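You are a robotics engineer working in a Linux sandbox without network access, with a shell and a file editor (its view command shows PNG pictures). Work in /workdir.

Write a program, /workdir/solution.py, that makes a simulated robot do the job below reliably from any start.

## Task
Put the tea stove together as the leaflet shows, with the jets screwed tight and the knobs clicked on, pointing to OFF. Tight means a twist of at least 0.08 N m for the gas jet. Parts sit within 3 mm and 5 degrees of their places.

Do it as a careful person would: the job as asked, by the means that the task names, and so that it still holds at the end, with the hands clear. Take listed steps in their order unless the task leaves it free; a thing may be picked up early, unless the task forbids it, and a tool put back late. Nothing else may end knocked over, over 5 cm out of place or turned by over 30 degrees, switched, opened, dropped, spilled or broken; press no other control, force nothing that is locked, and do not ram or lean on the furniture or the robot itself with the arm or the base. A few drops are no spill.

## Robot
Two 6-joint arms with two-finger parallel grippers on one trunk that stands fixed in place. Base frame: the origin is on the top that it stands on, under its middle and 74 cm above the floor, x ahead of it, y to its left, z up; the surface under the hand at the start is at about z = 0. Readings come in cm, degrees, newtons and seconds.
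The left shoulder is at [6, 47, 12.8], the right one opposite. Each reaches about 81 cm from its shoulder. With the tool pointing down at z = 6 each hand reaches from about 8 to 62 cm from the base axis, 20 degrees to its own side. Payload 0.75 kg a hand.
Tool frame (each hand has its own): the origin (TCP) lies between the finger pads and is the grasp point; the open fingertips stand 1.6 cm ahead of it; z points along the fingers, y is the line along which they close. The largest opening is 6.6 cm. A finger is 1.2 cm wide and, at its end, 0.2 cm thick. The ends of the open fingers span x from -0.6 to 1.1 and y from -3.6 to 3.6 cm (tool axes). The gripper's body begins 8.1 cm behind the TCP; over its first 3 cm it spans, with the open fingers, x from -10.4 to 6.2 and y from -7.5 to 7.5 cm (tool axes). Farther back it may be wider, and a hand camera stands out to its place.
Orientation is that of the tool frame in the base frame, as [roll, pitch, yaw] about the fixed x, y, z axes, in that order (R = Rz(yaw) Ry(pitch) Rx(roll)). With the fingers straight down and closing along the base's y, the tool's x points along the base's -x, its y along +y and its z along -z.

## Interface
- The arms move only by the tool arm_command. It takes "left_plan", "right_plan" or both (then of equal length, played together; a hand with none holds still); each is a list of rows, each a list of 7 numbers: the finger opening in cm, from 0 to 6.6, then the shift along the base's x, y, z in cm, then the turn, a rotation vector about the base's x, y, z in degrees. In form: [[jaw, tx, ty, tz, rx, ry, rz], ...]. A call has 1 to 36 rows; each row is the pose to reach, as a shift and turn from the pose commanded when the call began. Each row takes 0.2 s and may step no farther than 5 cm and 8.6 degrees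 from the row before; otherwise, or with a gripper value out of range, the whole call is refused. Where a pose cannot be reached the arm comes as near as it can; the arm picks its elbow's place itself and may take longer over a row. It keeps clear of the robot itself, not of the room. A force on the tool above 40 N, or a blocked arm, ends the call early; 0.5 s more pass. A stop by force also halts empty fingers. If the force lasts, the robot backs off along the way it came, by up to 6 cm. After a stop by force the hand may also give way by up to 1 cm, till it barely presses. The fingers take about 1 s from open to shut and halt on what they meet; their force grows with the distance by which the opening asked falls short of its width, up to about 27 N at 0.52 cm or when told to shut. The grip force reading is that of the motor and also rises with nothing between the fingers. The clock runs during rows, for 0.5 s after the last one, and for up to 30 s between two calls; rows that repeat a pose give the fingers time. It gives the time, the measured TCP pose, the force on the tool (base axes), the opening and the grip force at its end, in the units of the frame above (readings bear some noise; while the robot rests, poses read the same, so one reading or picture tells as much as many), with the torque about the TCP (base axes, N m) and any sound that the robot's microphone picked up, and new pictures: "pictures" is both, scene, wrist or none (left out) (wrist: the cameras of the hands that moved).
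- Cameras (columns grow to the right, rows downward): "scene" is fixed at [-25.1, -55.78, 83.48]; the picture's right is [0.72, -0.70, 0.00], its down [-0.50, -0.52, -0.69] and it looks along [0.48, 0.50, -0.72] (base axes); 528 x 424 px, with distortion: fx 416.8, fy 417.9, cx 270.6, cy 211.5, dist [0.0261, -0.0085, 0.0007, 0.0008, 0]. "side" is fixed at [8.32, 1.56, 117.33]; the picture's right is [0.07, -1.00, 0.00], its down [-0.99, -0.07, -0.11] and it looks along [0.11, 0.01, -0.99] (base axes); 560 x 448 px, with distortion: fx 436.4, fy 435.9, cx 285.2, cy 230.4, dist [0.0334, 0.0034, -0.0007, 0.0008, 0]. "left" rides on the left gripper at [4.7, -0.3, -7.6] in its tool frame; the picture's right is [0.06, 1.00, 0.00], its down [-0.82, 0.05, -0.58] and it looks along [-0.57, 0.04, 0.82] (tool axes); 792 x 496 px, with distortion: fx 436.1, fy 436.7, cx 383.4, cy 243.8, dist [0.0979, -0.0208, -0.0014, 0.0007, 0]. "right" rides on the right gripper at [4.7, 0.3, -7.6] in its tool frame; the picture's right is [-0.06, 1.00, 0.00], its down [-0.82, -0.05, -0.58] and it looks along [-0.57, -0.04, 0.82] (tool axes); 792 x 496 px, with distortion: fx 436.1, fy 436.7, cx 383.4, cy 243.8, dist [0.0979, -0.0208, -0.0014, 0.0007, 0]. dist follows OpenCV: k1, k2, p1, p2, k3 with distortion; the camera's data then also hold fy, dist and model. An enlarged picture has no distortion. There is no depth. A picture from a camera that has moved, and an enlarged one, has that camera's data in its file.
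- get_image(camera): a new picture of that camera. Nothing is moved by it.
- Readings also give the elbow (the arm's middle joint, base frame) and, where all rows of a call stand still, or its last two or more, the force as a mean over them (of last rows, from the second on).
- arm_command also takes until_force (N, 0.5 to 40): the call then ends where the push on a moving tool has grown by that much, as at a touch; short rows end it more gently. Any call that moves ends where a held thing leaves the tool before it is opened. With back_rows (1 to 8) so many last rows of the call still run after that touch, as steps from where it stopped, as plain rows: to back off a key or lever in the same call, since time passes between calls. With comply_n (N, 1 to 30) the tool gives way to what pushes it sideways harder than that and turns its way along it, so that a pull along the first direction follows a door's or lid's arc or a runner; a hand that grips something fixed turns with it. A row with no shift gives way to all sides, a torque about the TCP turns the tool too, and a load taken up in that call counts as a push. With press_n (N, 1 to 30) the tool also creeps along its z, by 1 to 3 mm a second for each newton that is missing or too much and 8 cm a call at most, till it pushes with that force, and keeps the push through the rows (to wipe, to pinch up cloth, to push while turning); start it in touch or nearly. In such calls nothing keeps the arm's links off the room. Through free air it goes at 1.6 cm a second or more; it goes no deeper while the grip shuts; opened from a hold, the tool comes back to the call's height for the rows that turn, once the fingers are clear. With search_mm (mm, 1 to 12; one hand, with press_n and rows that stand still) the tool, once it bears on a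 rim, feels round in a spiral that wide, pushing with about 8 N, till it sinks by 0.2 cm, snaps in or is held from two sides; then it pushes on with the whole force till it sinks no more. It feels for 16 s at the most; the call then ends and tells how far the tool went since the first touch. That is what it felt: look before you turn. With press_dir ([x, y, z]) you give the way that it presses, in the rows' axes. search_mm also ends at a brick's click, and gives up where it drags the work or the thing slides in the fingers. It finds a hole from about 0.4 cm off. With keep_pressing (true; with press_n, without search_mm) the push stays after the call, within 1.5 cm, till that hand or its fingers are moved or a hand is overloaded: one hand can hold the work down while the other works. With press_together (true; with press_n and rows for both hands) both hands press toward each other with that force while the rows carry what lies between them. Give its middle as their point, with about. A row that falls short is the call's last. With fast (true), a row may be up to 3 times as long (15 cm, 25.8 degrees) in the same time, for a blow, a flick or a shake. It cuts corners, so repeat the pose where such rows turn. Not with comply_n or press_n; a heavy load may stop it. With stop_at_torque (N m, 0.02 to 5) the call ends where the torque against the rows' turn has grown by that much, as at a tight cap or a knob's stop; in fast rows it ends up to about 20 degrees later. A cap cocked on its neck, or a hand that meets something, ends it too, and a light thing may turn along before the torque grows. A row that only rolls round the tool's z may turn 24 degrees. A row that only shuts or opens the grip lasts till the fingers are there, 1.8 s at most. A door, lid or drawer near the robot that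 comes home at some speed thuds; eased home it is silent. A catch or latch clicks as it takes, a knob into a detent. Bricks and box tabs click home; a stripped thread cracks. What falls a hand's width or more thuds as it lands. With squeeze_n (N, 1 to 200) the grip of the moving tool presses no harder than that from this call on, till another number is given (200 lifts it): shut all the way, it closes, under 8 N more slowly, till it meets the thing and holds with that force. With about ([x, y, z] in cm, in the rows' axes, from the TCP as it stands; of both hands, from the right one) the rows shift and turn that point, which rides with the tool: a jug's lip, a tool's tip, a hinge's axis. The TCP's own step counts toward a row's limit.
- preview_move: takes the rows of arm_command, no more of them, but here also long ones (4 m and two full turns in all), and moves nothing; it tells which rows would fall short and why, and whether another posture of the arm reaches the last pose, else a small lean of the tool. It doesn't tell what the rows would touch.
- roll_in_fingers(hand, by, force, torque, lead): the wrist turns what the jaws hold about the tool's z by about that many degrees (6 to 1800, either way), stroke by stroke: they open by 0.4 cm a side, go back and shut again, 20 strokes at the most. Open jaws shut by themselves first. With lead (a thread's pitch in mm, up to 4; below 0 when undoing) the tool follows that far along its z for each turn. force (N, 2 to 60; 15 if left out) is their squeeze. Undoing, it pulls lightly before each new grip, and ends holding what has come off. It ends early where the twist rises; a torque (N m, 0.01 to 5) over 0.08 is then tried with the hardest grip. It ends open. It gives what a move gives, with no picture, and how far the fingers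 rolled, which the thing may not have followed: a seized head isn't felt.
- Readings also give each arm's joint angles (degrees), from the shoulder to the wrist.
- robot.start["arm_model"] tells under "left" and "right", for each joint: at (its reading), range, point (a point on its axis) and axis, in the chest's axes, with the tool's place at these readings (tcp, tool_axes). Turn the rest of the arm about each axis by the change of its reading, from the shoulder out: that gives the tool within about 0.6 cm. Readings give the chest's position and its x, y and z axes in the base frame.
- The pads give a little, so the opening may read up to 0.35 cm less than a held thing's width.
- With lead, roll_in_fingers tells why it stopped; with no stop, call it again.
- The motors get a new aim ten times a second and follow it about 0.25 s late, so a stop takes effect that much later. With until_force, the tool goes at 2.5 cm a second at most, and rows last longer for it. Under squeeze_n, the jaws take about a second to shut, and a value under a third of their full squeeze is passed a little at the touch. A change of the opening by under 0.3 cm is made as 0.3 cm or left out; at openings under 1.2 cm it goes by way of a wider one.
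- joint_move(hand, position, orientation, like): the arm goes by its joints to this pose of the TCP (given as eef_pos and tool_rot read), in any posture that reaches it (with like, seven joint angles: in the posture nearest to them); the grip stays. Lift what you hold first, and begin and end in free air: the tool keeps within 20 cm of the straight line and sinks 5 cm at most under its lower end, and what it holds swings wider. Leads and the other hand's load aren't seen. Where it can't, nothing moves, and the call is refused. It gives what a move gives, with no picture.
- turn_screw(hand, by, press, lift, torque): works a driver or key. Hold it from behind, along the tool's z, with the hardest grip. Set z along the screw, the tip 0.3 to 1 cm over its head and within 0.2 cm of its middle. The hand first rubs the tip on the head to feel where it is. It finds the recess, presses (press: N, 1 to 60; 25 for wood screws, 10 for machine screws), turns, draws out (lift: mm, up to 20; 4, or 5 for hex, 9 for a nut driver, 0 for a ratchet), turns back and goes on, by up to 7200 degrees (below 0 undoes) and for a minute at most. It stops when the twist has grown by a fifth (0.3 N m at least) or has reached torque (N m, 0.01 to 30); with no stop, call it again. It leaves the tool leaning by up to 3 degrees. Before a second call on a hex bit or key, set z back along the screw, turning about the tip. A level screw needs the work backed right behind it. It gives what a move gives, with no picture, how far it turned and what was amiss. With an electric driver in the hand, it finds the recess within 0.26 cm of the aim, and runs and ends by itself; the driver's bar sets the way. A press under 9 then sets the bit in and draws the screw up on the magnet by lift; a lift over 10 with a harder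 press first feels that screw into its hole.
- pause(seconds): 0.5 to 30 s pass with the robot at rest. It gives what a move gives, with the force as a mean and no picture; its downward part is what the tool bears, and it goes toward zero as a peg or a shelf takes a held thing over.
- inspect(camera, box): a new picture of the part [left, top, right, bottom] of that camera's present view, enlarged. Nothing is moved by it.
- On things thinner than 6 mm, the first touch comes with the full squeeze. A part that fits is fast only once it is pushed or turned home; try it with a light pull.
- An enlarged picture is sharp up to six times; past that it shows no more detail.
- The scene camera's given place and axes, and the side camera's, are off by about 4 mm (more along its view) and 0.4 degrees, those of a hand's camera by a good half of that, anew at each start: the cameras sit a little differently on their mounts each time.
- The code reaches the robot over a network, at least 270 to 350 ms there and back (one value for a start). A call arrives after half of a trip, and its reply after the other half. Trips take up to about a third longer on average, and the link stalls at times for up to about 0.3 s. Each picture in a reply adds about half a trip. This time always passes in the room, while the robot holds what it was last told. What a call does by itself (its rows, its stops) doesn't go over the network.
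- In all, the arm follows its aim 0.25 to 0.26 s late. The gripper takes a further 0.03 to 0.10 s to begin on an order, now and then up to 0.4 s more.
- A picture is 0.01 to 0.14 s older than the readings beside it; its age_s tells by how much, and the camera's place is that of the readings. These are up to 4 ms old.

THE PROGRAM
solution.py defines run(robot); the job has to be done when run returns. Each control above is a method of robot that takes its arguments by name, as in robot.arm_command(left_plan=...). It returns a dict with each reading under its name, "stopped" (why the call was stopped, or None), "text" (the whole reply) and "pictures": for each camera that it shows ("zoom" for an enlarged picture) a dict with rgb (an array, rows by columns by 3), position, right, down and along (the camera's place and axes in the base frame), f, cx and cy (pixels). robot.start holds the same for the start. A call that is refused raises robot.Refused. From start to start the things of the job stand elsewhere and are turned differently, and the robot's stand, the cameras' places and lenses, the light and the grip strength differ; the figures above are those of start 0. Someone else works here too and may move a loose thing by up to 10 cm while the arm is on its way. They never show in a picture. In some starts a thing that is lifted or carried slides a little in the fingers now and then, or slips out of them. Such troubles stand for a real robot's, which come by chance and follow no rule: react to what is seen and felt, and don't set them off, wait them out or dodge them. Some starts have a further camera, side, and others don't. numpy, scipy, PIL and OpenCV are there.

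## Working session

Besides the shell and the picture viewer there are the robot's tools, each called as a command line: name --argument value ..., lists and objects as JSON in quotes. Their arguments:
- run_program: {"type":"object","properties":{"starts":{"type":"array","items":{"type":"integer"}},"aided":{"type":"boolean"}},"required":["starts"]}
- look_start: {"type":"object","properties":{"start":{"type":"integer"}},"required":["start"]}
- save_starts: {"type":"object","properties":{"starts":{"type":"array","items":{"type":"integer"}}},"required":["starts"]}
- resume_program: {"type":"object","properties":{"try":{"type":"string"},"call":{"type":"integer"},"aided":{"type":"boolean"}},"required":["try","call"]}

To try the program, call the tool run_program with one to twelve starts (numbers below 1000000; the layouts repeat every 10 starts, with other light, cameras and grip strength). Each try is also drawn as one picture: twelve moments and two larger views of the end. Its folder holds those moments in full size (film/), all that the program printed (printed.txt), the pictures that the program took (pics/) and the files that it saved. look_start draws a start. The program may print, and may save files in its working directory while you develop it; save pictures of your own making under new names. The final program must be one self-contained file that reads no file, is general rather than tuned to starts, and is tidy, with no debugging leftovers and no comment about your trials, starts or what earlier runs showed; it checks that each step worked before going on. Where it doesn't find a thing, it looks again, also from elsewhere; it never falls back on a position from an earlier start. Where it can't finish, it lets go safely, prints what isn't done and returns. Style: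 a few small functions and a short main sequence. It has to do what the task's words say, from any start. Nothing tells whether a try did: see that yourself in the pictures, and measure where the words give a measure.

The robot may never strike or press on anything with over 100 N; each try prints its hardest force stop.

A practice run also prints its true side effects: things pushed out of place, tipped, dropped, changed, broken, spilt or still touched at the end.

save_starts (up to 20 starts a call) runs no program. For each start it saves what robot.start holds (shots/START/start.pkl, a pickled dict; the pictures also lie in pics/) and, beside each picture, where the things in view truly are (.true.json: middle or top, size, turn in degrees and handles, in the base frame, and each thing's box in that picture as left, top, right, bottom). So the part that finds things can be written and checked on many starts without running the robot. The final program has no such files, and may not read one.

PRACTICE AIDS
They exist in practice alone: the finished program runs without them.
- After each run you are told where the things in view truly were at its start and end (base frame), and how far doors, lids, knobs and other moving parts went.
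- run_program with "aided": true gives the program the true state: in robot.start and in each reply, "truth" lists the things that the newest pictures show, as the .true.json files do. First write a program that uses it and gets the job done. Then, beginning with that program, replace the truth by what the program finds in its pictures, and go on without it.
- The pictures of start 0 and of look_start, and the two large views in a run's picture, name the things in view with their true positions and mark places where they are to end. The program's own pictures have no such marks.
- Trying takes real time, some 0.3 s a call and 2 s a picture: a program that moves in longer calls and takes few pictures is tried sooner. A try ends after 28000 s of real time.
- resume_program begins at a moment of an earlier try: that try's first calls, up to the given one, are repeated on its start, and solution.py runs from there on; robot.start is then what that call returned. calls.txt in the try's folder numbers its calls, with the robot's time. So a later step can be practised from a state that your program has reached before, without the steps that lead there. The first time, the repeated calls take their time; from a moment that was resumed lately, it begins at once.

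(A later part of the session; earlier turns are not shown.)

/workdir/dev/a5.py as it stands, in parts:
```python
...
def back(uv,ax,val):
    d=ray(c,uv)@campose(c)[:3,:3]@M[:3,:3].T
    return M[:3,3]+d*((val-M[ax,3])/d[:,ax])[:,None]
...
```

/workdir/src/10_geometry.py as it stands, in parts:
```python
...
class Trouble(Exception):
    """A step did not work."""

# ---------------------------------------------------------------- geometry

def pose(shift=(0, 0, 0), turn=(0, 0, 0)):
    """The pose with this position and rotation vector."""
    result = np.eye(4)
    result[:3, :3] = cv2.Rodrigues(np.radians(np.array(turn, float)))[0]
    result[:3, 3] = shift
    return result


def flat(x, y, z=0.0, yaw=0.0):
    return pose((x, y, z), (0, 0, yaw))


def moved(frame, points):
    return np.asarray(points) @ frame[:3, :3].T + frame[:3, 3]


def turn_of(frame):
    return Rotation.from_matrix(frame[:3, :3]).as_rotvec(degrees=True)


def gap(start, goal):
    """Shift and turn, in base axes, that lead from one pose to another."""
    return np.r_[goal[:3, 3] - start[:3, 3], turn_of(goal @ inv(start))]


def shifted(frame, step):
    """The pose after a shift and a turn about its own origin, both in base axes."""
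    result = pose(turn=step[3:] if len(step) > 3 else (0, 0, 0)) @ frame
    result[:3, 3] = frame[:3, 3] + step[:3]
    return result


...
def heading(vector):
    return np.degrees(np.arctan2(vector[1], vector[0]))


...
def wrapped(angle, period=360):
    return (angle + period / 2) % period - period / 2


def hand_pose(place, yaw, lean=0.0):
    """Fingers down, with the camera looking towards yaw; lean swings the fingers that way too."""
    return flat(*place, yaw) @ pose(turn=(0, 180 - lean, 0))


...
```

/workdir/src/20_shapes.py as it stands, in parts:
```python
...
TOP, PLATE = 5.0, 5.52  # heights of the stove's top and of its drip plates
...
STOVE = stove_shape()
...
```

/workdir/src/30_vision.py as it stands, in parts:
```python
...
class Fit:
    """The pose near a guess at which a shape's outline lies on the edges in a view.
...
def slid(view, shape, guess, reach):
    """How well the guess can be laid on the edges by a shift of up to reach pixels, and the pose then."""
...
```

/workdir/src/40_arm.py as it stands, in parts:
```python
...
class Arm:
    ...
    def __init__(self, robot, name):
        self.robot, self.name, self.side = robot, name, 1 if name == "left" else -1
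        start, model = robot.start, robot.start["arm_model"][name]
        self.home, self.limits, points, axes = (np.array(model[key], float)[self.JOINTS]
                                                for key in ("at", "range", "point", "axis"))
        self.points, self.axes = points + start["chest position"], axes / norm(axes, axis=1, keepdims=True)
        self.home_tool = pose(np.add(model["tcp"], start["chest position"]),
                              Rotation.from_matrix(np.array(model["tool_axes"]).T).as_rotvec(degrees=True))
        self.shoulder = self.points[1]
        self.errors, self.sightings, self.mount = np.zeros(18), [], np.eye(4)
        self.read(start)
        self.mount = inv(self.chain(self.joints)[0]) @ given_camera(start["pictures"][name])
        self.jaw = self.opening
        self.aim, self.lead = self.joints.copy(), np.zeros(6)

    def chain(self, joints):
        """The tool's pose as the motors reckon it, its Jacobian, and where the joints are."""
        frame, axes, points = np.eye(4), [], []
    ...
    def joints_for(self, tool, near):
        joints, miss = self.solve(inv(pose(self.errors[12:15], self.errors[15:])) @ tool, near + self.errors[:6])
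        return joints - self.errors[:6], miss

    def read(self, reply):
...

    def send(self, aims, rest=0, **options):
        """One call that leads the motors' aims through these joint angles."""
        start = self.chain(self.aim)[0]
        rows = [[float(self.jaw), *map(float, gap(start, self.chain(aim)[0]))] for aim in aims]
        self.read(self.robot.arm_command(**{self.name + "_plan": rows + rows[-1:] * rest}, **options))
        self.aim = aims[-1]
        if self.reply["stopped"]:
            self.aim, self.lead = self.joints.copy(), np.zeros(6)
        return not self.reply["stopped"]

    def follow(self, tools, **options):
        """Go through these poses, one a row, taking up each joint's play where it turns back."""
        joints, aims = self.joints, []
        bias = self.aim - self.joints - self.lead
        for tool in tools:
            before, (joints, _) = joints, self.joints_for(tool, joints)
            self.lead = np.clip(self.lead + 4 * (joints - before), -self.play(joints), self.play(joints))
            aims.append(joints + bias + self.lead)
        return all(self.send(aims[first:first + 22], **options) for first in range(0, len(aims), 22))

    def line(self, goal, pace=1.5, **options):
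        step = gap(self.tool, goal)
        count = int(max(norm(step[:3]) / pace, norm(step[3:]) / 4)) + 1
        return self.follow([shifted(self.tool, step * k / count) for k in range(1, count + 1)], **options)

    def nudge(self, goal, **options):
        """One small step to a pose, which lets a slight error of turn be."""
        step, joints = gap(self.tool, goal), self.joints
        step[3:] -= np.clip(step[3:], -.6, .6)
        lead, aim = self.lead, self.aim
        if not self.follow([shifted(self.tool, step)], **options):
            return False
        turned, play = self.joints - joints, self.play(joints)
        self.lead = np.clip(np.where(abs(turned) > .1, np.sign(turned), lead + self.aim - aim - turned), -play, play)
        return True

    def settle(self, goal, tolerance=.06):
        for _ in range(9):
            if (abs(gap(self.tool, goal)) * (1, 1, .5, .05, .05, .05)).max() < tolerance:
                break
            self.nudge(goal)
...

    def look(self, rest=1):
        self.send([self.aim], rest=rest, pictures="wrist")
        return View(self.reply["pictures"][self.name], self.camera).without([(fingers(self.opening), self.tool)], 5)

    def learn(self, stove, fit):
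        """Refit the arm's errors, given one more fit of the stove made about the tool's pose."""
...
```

```bash
cd /workdir; cat dev/devtools.py dev/hooks0.py dev/e6.py dev/t9.py; cat mont.py; ls runs shots
```

```text
import pickle, json, glob, sys, os
def loadpic(path):
    path = path[:-4] if path.endswith('.png') else path
    c = {k: (np.array(v) if isinstance(v, list) else v) for k, v in json.load(open(path + '.json')).items()}
    c['rgb'] = cv2.imread(path + '.png')[:, :, ::-1].copy()
    return c
def draw(view, items, sc=1, mask=True, crop=None):
    im = cv2.resize(np.clip(view.rgb[:, :, ::-1], 0, 255).astype(np.uint8), None, fx=sc, fy=sc, interpolation=cv2.INTER_CUBIC).copy()
    if mask:
        for c in cv2.findContours(view.hidden, cv2.RETR_LIST, cv2.CHAIN_APPROX_SIMPLE)[0]:
            cv2.polylines(im, [(c * sc).astype(np.int32)], True, (255, 200, 0), 1)
    for shape, frame in items:
        rim, px, n, con, _ = view.edge_points(shape, frame)
        if not len(rim): continue
        e, w = view.nearest_edges(px, n, con, 2)
        for p, ee, ww in zip(px, e, w):
            q = ((p + .5) * sc - .5) * 16
            cv2.circle(im, (int(q[0]), int(q[1])), 18, (0, 255, 0) if ww > .4 and norm(ee - p) < 1.5 else (255, 0, 255), -1, cv2.LINE_AA, 4)
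    return im
np.set_printoptions(precision=2, suppress=True, linewidth=200)
def rectify(view, frame, ax, ay, xs, ys, cell, grid=1):
    X, Y = np.meshgrid(np.arange(xs[0], xs[1], cell), np.arange(ys[0], ys[1], cell * np.sign(ys[1] - ys[0])))
    P = np.zeros(X.shape + (3,)); P[..., ax] = X; P[..., ay] = Y
    im = np.clip(view.sample(view.pixels(moved(frame, P)))[:, :, ::-1], 0, 255).astype(np.uint8).copy()
    o = im.copy()
    for x in np.arange(np.ceil(xs[0] / grid) * grid, xs[1], grid):
        u = int(round((x - xs[0]) / cell)); cv2.line(o, (u, 0), (u, 9999), (0, 255, 255), 1); cv2.putText(im, '%g' % x, (u, 12), 0, .4, (255, 255, 0)); cv2.putText(o, '%g' % x, (u, 12), 0, .4, (255, 255, 0))
    for y in np.arange(np.ceil(min(ys) / grid) * grid, max(ys), grid):
        u = int(round(abs(y - ys[0]) / cell)); cv2.line(o, (0, u), (9999, u), (0, 255, 255), 1); cv2.putText(im, '%g' % y, (0, u), 0, .4, (255, 255, 0)); cv2.putText(o, '%g' % y, (0, u), 0, .4, (255, 255, 0))
    return cv2.addWeighted(im, .7, o, .3, 0)
LOG = []
TAG = ['']
_send = Arm.send
def send(self, aims, rest=0, **o):
    ok = _send(self, aims, rest, **o)
    r = self.reply
    LOG.append(dict(arm=self.name, aim=self.aim.copy(), lead=self.lead.copy(), joints=self.joints.copy(), tool=self.tool, camera=self.camera, errors=self.errors.copy(), mount=self.mount, tag=TAG[0], r=r))
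    if r['stopped']: print('STOPPED', self.name, TAG[0], r['stopped'])
    return ok
Arm.send = send
def zoom(robot, a, point, half):
    v = View(a.reply['pictures'][a.name], a.camera) if a.reply['pictures'] else a.look()
    u, w = v.pixels(np.array(point)); h = half * 436 / norm(point - a.camera[:3, 3])
    r = robot.inspect(camera=a.name, box=[int(max(0, u - h * 1.3)), int(max(0, w - h)), int(min(791, u + h * 1.3)), int(min(495, w + h))])
    Z.append(dict(tag=TAG[0], pic=r['pictures']['zoom'], camera=a.camera @ inv(given_camera(a.reply['pictures'][a.name])) @ given_camera(r['pictures']['zoom']), tools={b.name: (b.tool, b.opening) for b in ARMS}))
Z = []; ARMS = []
def run(robot):
    arms = [Arm(robot, n) for n in ('left', 'right')]; ARMS[:] = arms
    for a in arms: a.park()
    reps = {c: robot.get_image(camera=c) for c in ('side', 'scene')}
    pics = {c: r['pictures'][c] for c, r in reps.items()}
    things = reps['side']['truth']; things = things['things'] if isinstance(things, dict) else things
    fit = max((find_stove(View(p)) for p in pics.values()), key=lambda f: f.quality)
    stove = flat(*fit.pose[:2, 3], 0, heading(fit.pose[:, 0]))
    for a in arms:
        TAG[0] = 'cal'; calibrate(a, stove); print(a.errors); a.park()
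    def near(x, y): return min(things, key=lambda t: norm(np.subtract(t['centre'][:2], (x, y))))
    try:
        for a, b, todo in ((*arms, ((20, 30, 2.0), (54, 47, 1.1), (43, 52, 1.1), (33, 30, .9))), (*arms[::-1], ((17, -31, 1.1), (20, -44, 1.1)))):
            show = np.array([31, 3 * a.side, 25])
            for n, (x, y, tip) in enumerate(todo):
                t = near(x, y); c = np.array([*t['centre'][:2], 0]); name = t['name'].replace(' ', '_')
                yaw = heading(c - a.shoulder)
                if 'knob' in name: yaw += wrapped(t['yaw'] + 90 - yaw, 180)
                g = hand_pose(c + (0, 0, tip + 1.6), yaw) @ pose((-.35, 0, 0))
                TAG[0] = name + ' hover'; a.swing(shifted(g, np.r_[0, 0, 18])); a.line(shifted(g, np.r_[0, 0, 5])); a.look()
                TAG[0] = name + ' near'; a.line(shifted(g, np.r_[0, 0, 2])); a.settle(shifted(g, np.r_[0, 0, 2])); a.look()
                a.line(g, .5); a.settle(g, .1)
                TAG[0] = name + ' held'; a.grip(0); print(name, a.opening); a.line(shifted(g, np.r_[0, 0, 18])); a.look()
                yb = heading(show - b.shoulder)
                a.swing(hand_pose(show, yb - 180 * a.side))
                if n == 0:
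                    b.swing(b.viewpoint(show - (0, 0, 2.6), 0, 60, 22))
                TAG[0] = name + ' front'; b.look(); zoom(robot, b, moved(a.tool, (.35, 0, 1.7)), 2.6)
                TAG[0] = name + ' side'; a.swing(hand_pose(show, yb - 90 * a.side)); zoom(robot, b, moved(a.tool, (.35, 0, 1.7)), 2.6)
                TAG[0] = name + ' under'; a.swing(hand_pose(show, yb - 180 * a.side, 40)); zoom(robot, b, moved(a.tool, (.35, 0, 1.7)), 2.6)
                TAG[0] = name + ' back'; a.swing(shifted(g, np.r_[0, 0, 18])); a.line(shifted(g, np.r_[0, 0, 1])); a.line(g, .3); a.grip(6.6); a.line(shifted(g, np.r_[0, 0, 18]))
            a.park(); b.park()
        a = arms[0]
        for name, target, views in (('slot', moved(stove, (-10, 0, 1)), ((50, 35, 24), (45, 45, 22))), ('jet', near(24, 14)['centre'], ((0, 0, 16), (0, 30, 18))), ('pan', near(19, 0)['centre'], ((0, 0, 24), (-30, 25, 24))),
                                    ('support', near(49, 32)['centre'], ((0, 0, 26), (0, 35, 26))), ('collar', moved(stove, (2.4, 8.5, 6)), ((0, 0, 16), (0, 35, 20)))):
            for v in views:
                g = a.viewpoint(np.array(target), *v)
                if g is None: print('no', name, v); continue
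                TAG[0] = name; a.swing(g); a.look(); zoom(robot, a, np.array(target), {'jet': 2, 'collar': 2.2, 'slot': 4.5}.get(name, 8))
            a.line(shifted(a.tool, np.r_[0, 0, 10]))
        a.park()
    finally:
        pickle.dump(dict(log=LOG, stove=stove, pics=pics, start=robot.start, Z=Z, things=things), open('log.pkl', 'wb'))
exec(open('lib.py').read()); exec(open('devtools.py').read()); sys.path.insert(0,'..'); from mont import mont
import time
D=pickle.load(open('../runs/007_start3/log.pkl','rb')); stove=D['stove']
th={}
for f in glob.glob('../shots/3/pics/*.true.json'):
    for t in json.load(open(f))['things']: th[tuple(t['centre'])]=t
ims=[]
for l in D['log']:
    if l['tag']=='survey' and l['r']['pictures']:
        cam=raised(l['camera'],-.2); tool=raised(l['tool'],-.2)
        v=View(l['r']['pictures'][l['arm']],cam).without([(fingers(6.6),tool),(STOVE_BODY,stove)],5)
        t0=time.time(); P=spot_parts(v); out=[]
        for p in P:
            c=moved(p.pose,(3.17,0,0) if p.kind is PAN else (0,0,1.15)); t=min(th.values(),key=lambda t:norm(np.subtract(t['centre'][:2],c[:2])))
            d=norm(np.subtract(t['centre'][:2],c[:2])); yaw=heading(p.pose[:,2] if p.kind is JET else p.pose[:,0])
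            e={'gas jet':wrapped(yaw-t['yaw']-180),'gas knob':wrapped(yaw-t['yaw']-90),'spill pan':wrapped(yaw-t['yaw']-90),'pan support':wrapped(yaw-t['yaw']-45,90)}.get(p.kind.name,0)
            out.append('%s%s %.2f d%.1f y%.0f'%('' if t['name']==p.kind.name and d<1.5 else 'FALSE ',''.join(w[:2] for w in p.kind.name.split()),p.quality,d,e))
        print('%.1fs'%(time.time()-t0),' | '.join(out)); ims.append(draw(v,[(p.kind.shape,p.pose) for p in P]))
mont(ims[:6]+ims[7:13],'../v/m.png',3,640)
import sys,cv2,numpy as np
def mont(files,out,cols=3,w=None,label=True):
    ims=[]
    for f in files:
        im=cv2.imread(f) if isinstance(f,str) else f
        if w: im=cv2.resize(im,(w,int(im.shape[0]*w/im.shape[1])),interpolation=cv2.INTER_AREA)
        if label and isinstance(f,str): cv2.putText(im,f.split('/')[-1][:-4],(4,14),0,0.5,(0,255,255),1)
        ims.append(im)
    H=max(i.shape[0] for i in ims);W=max(i.shape[1] for i in ims)
    rows=(len(ims)+cols-1)//cols
    o=np.zeros((rows*H,cols*W,3),np.uint8)
    for k,i in enumerate(ims):
        o[k//cols*H:k//cols*H+i.shape[0],k%cols*W:k%cols*W+i.shape[1]]=i
    cv2.imwrite(out,o)
if __name__=='__main__':
    mont(sys.argv[4:],sys.argv[1],int(sys.argv[2]),int(sys.argv[3]) or None)
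runs:
002_start0
003_start1
004_start0
005_start0
006_start3
007_start3
008_start0
009_start0
010_start0
011_start0
012_start1
013_start1

shots:
0
1
10
11
12
13
14
15
16
17
18
19
2
3
4
5
6
7
8
9
```

View /workdir/start0/pics/000_side.png

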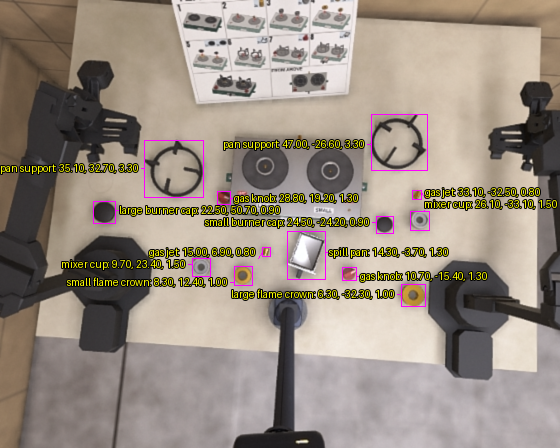

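View /workdir/start0/pics/000_scene.png

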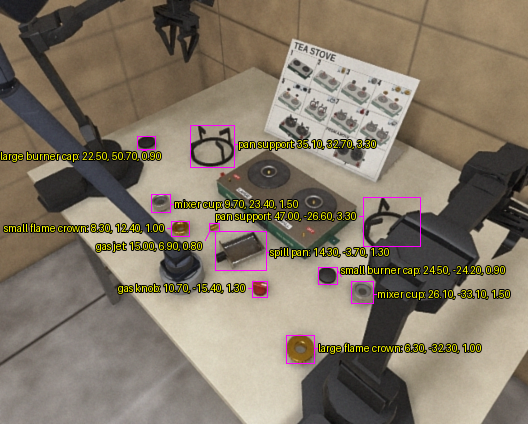

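```bash
cd /workdir; ls shots/0 shots/0/pics v | head -80; python3 - <<'E'
import json,glob
for s in range(10):
    th={}
    for f in glob.glob(f'shots/{s}/pics/*.true.json'):
        for t in json.load(open(f))['things']: th[tuple(t['centre'])]=t
    print(s,len(th),[f.split('_')[-1][:-10] for f in glob.glob(f'shots/{s}/pics/*.true.json')])
    print('   ','; '.join('%s (%.0f,%.0f,%.1f|%.0f)'%(''.join(w[:3] for w in t['name'].split()),*t['centre'],t.get('yaw',0)) for t in sorted(th.values(),key=lambda t:t['name'])))
E
```

```text
shots/0:
pics
start.pkl

shots/0/pics:
000_left.json
000_left.png
000_left.true.json
000_right.json
000_right.png
000_right.true.json
000_scene.json
000_scene.png
000_scene.true.json
000_side.json
000_side.png
000_side.true.json

v:
a.png
b.png
m.png
m2.png
scene_a.png
scene_b.png
side_a.png
side_b.png
0 13 ['side', 'scene', 'right', 'left']
    gasjet (15,7,0.8|169); gasjet (33,-32,0.8|-31); gaskno (29,19,1.3|160); gaskno (11,-15,1.3|-150); larburcap (22,51,0.9|11); larflacro (6,-32,1.0|170); mixcup (10,23,1.5|100); mixcup (26,-33,1.5|5); pansup (35,33,3.3|-142); pansup (47,-27,3.3|16); smaburcap (24,-24,0.9|-174); smaflacro (8,12,1.0|-176); spipan (14,-4,1.3|-106)
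1 13 ['side', 'scene', 'right', 'left']
    gasjet (24,14,0.8|-168); gasjet (54,-16,0.8|-73); gaskno (33,30,1.3|-54); gaskno (20,-15,1.3|-42); larburcap (54,47,0.9|-110); larflacro (17,-31,1.0|156); mixcup (20,30,1.5|53); mixcup (35,-47,1.5|-84); pansup (49,32,3.3|128); pansup (37,-29,3.3|100); smaburcap (20,-44,0.9|3); smaflacro (43,52,1.0|62); spipan (19,-0,1.3|-79)
2 14 ['side', 'scene', 'right', 'left']
    gasjet (25,7,0.8|106); gasjet (16,-4,0.8|16); gaskno (27,-6,1.3|-132); gaskno (24,-14,1.3|66); larburcap (43,42,0.9|-96); larflacro (32,-51,1.0|-22); lea (71,-9,13.3|-88); mixcup (21,18,1.5|-56); mixcup (42,-56,1.5|39); pansup (45,21,3.3|126); pansup (49,-38,3.3|-50); smaburcap (32,-29,0.9|55); smaflacro (33,38,1.0|-17); spipan (18,-25,1.3|41)
3 13 ['side', 'scene', 'right', 'left']
    gasjet (19,18,0.8|147); gasjet (27,-14,0.8|94); gaskno (60,3,1.3|53); gaskno (20,-20,1.3|19); larburcap (24,6,0.9|91); larflacro (17,-30,1.0|76); mixcup (34,39,1.5|-64); mixcup (33,-32,1.5|-91); pansup (45,24,3.3|144); pansup (53,-36,3.3|-175); smaburcap (24,-46,0.9|-157); smaflacro (22,31,1.0|81); spipan (17,-10,1.3|93)
4 13 ['side', 'scene', 'right', 'left']
    gasjet (17,13,0.8|3); gasjet (27,-34,0.8|-91); gaskno (9,-15,1.3|177); gaskno (13,-23,1.3|-39); larburcap (42,44,0.9|-11); larflacro (19,-31,1.0|174); mixcup (13,19,1.5|-110); mixcup (38,-46,1.5|124); pansup (40,28,3.3|-163); pansup (41,-29,3.3|-82); smaburcap (20,-17,0.9|31); smaflacro (29,51,1.0|-166); spipan (16,1,1.3|-171)
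5 14 ['side', 'scene', 'right', 'left']
    gasjet (22,3,0.8|-49); gasjet (28,-41,0.8|-2); gaskno (25,-12,1.3|-85); gaskno (32,-30,1.3|118); larburcap (20,13,0.9|-160); larflacro (9,-32,1.0|-132); lea (70,-18,13.3|-95); mixcup (40,18,1.5|23); mixcup (34,-55,1.5|110); pansup (52,23,3.3|178); pansup (46,-40,3.3|143); smaburcap (23,-36,0.9|102); smaflacro (31,30,1.0|108); spipan (10,-14,1.3|23)
6 13 ['side', 'scene', 'right', 'left']
    gasjet (42,31,0.8|158); gasjet (22,-15,0.8|-52); gaskno (48,23,1.3|86); gaskno (39,-44,1.3|3); larburcap (21,50,0.9|-154); larflacro (9,-29,1.0|59); mixcup (17,29,1.5|160); mixcup (10,-4,1.5|165); pansup (42,42,3.3|100); pansup (34,-17,3.3|22); smaburcap (45,-33,0.9|62); smaflacro (40,59,1.0|92); spipan (18,7,1.3|63)
7 13 ['side', 'scene', 'right', 'left']
    gasjet (26,13,0.8|-162); gasjet (16,2,0.8|134); gaskno (23,7,1.3|-43); gaskno (23,-31,1.3|93); larburcap (32,45,0.9|23); larflacro (21,-57,1.0|108); mixcup (26,26,1.5|-167); mixcup (14,-30,1.5|126); pansup (48,26,3.3|-11); pansup (51,-40,3.3|56); smaburcap (34,-40,0.9|27); smaflacro (23,35,1.0|72); spipan (20,-8,1.3|-77)
8 13 ['side', 'scene', 'right', 'left']
    gasjet (37,43,0.8|-160); gasjet (36,-40,0.8|-66); gaskno (24,52,1.3|69); gaskno (26,-35,1.3|154); larburcap (15,34,0.9|3); larflacro (60,-33,1.0|-90); mixcup (27,39,1.5|99); mixcup (18,6,1.5|-80); pansup (49,36,3.3|17); pansup (41,-23,3.3|-90); smaburcap (43,-39,0.9|39); smaflacro (19,19,1.0|-106); spipan (26,-20,1.3|165)
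9 14 ['side', 'scene', 'right', 'left']
    gasjet (25,-4,0.8|137); gasjet (34,-37,0.8|5); gaskno (16,1,1.3|-78); gaskno (21,-12,1.3|-74); larburcap (40,46,0.9|-97); larflacro (30,-54,1.0|144); lea (72,7,13.3|-97); mixcup (29,40,1.5|-51); mixcup (53,-17,1.5|-167); pansup (44,31,3.3|18); pansup (51,-35,3.3|155); smaburcap (32,-30,0.9|-86); smaflacro (25,2,1.0|1); spipan (19,-31,1.3|100)
```

```bash
cd /workdir; cp -r src src_v0; python3 - <<'E'
import re
p='src/40_arm.py'; s=open(p).read()
a=s.index('    def send(self'); b=s.index('    def look(self')
new='''    def send(self, aims, rest=0, **options):
        """One call that leads the motors' aims through these joint angles."""
        start = self.chain(self.aim)[0]
        rows = [[float(self.jaw), *map(float, gap(start, self.chain(aim)[0]))] for aim in aims]
        self.read(self.robot.arm_command(**{self.name + "_plan": rows + rows[-1:] * rest}, **options))
        self.aim = aims[-1]
        if self.reply["stopped"]:
            self.aim, self.lead = self.joints.copy(), np.zeros(6)
            raise Trouble(f"the {self.name} arm stopped: {self.reply['stopped']}")

    def follow(self, tools):
        """Go through these poses, one a row, taking up each joint's play where it turns back."""
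        joints, aims = self.joints, []
        bias = self.aim - self.joints - self.lead
        for tool in tools:
            before, (joints, _) = joints, self.joints_for(tool, joints)
            self.lead = np.clip(self.lead + 4 * (joints - before), -self.play(joints), self.play(joints))
            aims.append(joints + bias + self.lead)
        for first in range(0, len(aims), 22):
            self.send(aims[first:first + 22])

    def line(self, goal, pace=1.5):
        step = gap(self.tool, goal)
        count = int(max(norm(step[:3]) / pace, norm(step[3:]) / 4)) + 1
        self.follow([shifted(self.tool, step * k / count) for k in range(1, count + 1)])

    def nudge(self, goal):
        """One small step to a pose, which lets a slight error of turn be."""
        step, joints, lead, aim = gap(self.tool, goal), self.joints, self.lead, self.aim
        step[3:] -= np.clip(step[3:], -.6, .6)
        self.follow([shifted(self.tool, step)])
        turned, play = self.joints - joints, self.play(joints)
        self.lead = np.clip(np.where(abs(turned) > .1, np.sign(turned), lead + self.aim - aim - turned), -play, play)

    def settle(self, goal, tolerance=.08):
        self.line(goal)
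        for _ in range(6):
            if (abs(gap(self.tool, goal)) * (1, 1, .5, .05, .05, .05)).max() < tolerance:
                break
            self.nudge(goal)

    def advance(self, goal, way=DOWN, force=8, engaged=0.0, beyond=0.0):
        """Step along a way to a pose or a little beyond, until something pushes back; tell how far is left.

        Over the last stretch, where a part is engaged in its seat, the seat steers it.
        """
        left, pushes, slack = gap(self.tool, goal)[:3] @ way, [], self.aim - self.joints
        for _ in range(70):
            step = min(np.clip((left - engaged) / 3, .15, .4), left + beyond)
            if step < .05:
                break
            self.nudge(shifted(goal, way * (step - left)) if left > engaged else shifted(self.tool, way * step))
            left = gap(self.tool, goal)[:3] @ way
            push = -self.force @ way - (np.median(pushes[-4:]) if pushes else -self.force @ way)
            if push > force:
                self.send([self.joints + slack])
                break
            if len(pushes) < 2 or push < 2 and left > engaged:
                pushes.append(-self.force @ way)
                slack = self.aim - self.joints
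        return left

    def grip(self, opening):
        self.jaw = opening
        self.send([self.aim], rest=2)

    def polar(self, tool):
        """Bearing and distance from the shoulder, height, yaw against the bearing, and lean."""
        out = tool[:2, 3] - self.shoulder[:2]
        yaw = heading(tool[:2, 1]) - 90
        lean = turn_of(inv(hand_pose((0, 0, 0), yaw)) @ tool)
        return np.r_[heading(out), norm(out), tool[2, 3], wrapped(yaw - heading(out)), lean]

    def from_polar(self, values):
        bearing, distance, height, yaw = values[:4]
        place = self.shoulder[:2] + distance * flat(0, 0, 0, bearing)[:2, 0]
        return hand_pose((*place, height), bearing + yaw) @ pose(turn=values[4:])

    def arc(self, start, end):
        """Poses that lead round the shoulder from one polar pose to another, easing in and out."""
        change = end - start
        length = norm([np.radians(change[0]) * max(start[1], end[1]), change[1], change[2]])
        turn = max(abs(change[0] + change[3]), abs(change[3])) + norm(change[4:])
        count = int(max(length / 2.4, turn / 4.8)) + 2
        ease = np.cumsum(np.minimum(1, np.minimum(np.arange(count) + 1, count - np.arange(count)) / 3))
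        return [self.from_polar(start + change * share) for share in ease / ease[-1]]

    def swing(self, goal):
        self.follow(self.arc(self.polar(self.tool), self.polar(goal)))

    def strain(self, tools):
        """How awkward each of these poses is: without end where it is out of reach or at a joint's limit."""
        across, along = tools[..., :3, 1], tools[..., :3, 2]
        wrist = tools[..., :3, 3] - 20 * along - self.shoulder
        span, out = norm(wrist, axis=-1), norm(wrist[..., :2], axis=-1)
        outward = wrist * (1, 1, 0) / out[..., None]
        slope = (np.arctan2(wrist[..., 2], out) - np.arccos(np.minimum(span / 60.6, 1)))[..., None]
        forearm = outward * np.cos(slope) - DOWN * np.sin(slope)
        hinge = np.cross(forearm, along)
        bend = (hinge * np.cross(outward, DOWN)).sum(axis=-1)
        roll = np.degrees(np.arccos(np.clip((hinge * across).sum(axis=-1) / (norm(hinge, axis=-1) + 1e-9), -1, 1)))
        able = (span < 59.3) & (out > 13) & (bend > .2) & ((forearm * along).sum(axis=-1) > -.5) & (roll < 160)
        return np.where(able, (roll / 110) ** 2 + (span / 58) ** 12 + (16 / out) ** 4 + 2 * (1 - bend) ** 2, np.inf)

    def aimed(self, target, yaw, lean, distance):
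        """The pose in which the camera looks at a target from a distance, with yaw against the bearing."""
        tool = hand_pose((0, 0, 0), heading(target[:2] - self.shoulder[:2]) + yaw, lean)
        return shifted(tool, target - moved(tool @ self.mount, np.array([0, -.15, 1]) * distance))

'''
s=s[:a]+new+s[b:]
s=s.replace('''        self.aim, self.lead = self.joints.copy(), np.zeros(6)

    def chain''','''        self.aim, self.lead = self.joints.copy(), np.zeros(6)
        self.held, self.rest = None, hand_pose(self.shoulder + (21, 0, 17), 0)

    def chain''')
open(p,'w').write(s)
p='src/10_geometry.py'; s=open(p).read()
s=s.replace('''# ---------------------------------------------------------------- geometry
''','''# ---------------------------------------------------------------- geometry

DOWN = np.array([0, 0, -1.0])

''')
open(p,'w').write(s)
E
cat > src/50_calib.py <<'E'


def sight_stove(arm, view, stove, doubt):
    """Fit the stove in a hand's view; doubt is how many degrees the hand may be off."""
    spread = np.array([.3] * 3 + [1] * 3) * doubt
    if doubt < 1:
        return Fit(view, STOVE, stove, spread, (12, 8, 5, 3, 2), arm.tool)
    fits = []
    for turn in (0, 3, -3, 6, -6):
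        guess = slid(view, STOVE, shifted(stove, np.r_[0, 0, 0, 0, 0, turn]), 70)[1]
        fits.append(Fit(view, STOVE, guess, spread, (20, 14, 9, 6, 4, 3, 2), arm.tool))
        if fits[-1].quality > .8:
            break
    return max(fits, key=lambda fit: fit.quality)


def calibrate(arm, stove):
    """Learn the arm's errors from views of the stove in many postures."""
    for side, yaw, lean, distance in ((3, 0, 0, 33), (3, 70, 0, 28), (3, 0, 35, 42), (7, -70, 0, 28), (7, -50, 25, 24),
                                      (7, 0, -15, 25), (7, 50, 25, 24), (9, 0, 0, 18)):
        goal = arm.aimed(moved(stove, (0, side * arm.side, TOP)), yaw, lean, distance) @ pose(turn=(0, 0, 0))
        inward = (arm.shoulder - goal[:3, 3]) * (1, 1, 0)
        drawn = [shifted(goal, inward * share) for share in np.arange(0, .4, .03)]
        arm.swing(drawn[np.isfinite(arm.strain(np.array(drawn))).argmax()])
        fit = sight_stove(arm, arm.look(), stove, 5 if len(arm.sightings) < 3 else 1.5)
        if fit.quality > .65 and fit.count > 100:
            arm.learn(stove, fit)
    if len(arm.sightings) < 5:
        raise Trouble(f"the {arm.name} hand cannot see the stove well enough")
E
python3 - <<'E'
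import pickle
D=pickle.load(open('/workdir/runs/013_start1/log.pkl','rb'))
r=D['log'][40]['r']; print(r.keys()); print(r['text'])
E
```

```text
dict_keys(['stopped', 'text', 'time_s', 'left_eef_pos', 'left_tool_rot', 'left_wrist_force', 'left_wrist_torque', 'left_width', 'left_grasp_force', 'left_joint angles', 'left_elbow', 'right_eef_pos', 'right_tool_rot', 'right_wrist_force', 'right_wrist_torque', 'right_width', 'right_grasp_force', 'right_joint angles', 'right_elbow', "right joints allow a turn about the tool's z of", 'chest position', 'chest axes', 'truth', 'pictures'])
time_s: 117.6
left_eef_pos: [26.61, 47.08, 30.21]
left_tool_rot: [-177.4, 1.4, -176.6]
left_wrist_force: [0.6, -0.1, 0.7]
left_wrist_torque: [0.02, -0.04, 0.02]
left_width: 6.59
left_grasp_force: 0.0
left_joint angles: [-2.7, -27.9, 0.0, 102.3, 2.6, 104.2, 1.3]
left_elbow: [-2.81, 46.6, 42.09]
right_eef_pos: [41.08, -11.84, 17.7]
right_tool_rot: [179.0, 27.2, -79.3]
right_wrist_force: [-9.9, -6.3, -3.6]
right_wrist_torque: [0.07, -0.3, -0.15]
right_width: 6.59
right_grasp_force: 0.1
right_joint angles: [35.3, 19.6, 0.0, 77.2, 26.1, 73.8, -71.0]
right_elbow: [18.8, -37.91, 39.12]
right joints allow a turn about the tool's z of: [240.0, -100.0]
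chest position: [0.0, 0.0, 12.79]
chest axes: [[1.0, 0.0, 0.0], [0.0, 1.0, 0.0], [0.0, 0.0, 1.0]]
```

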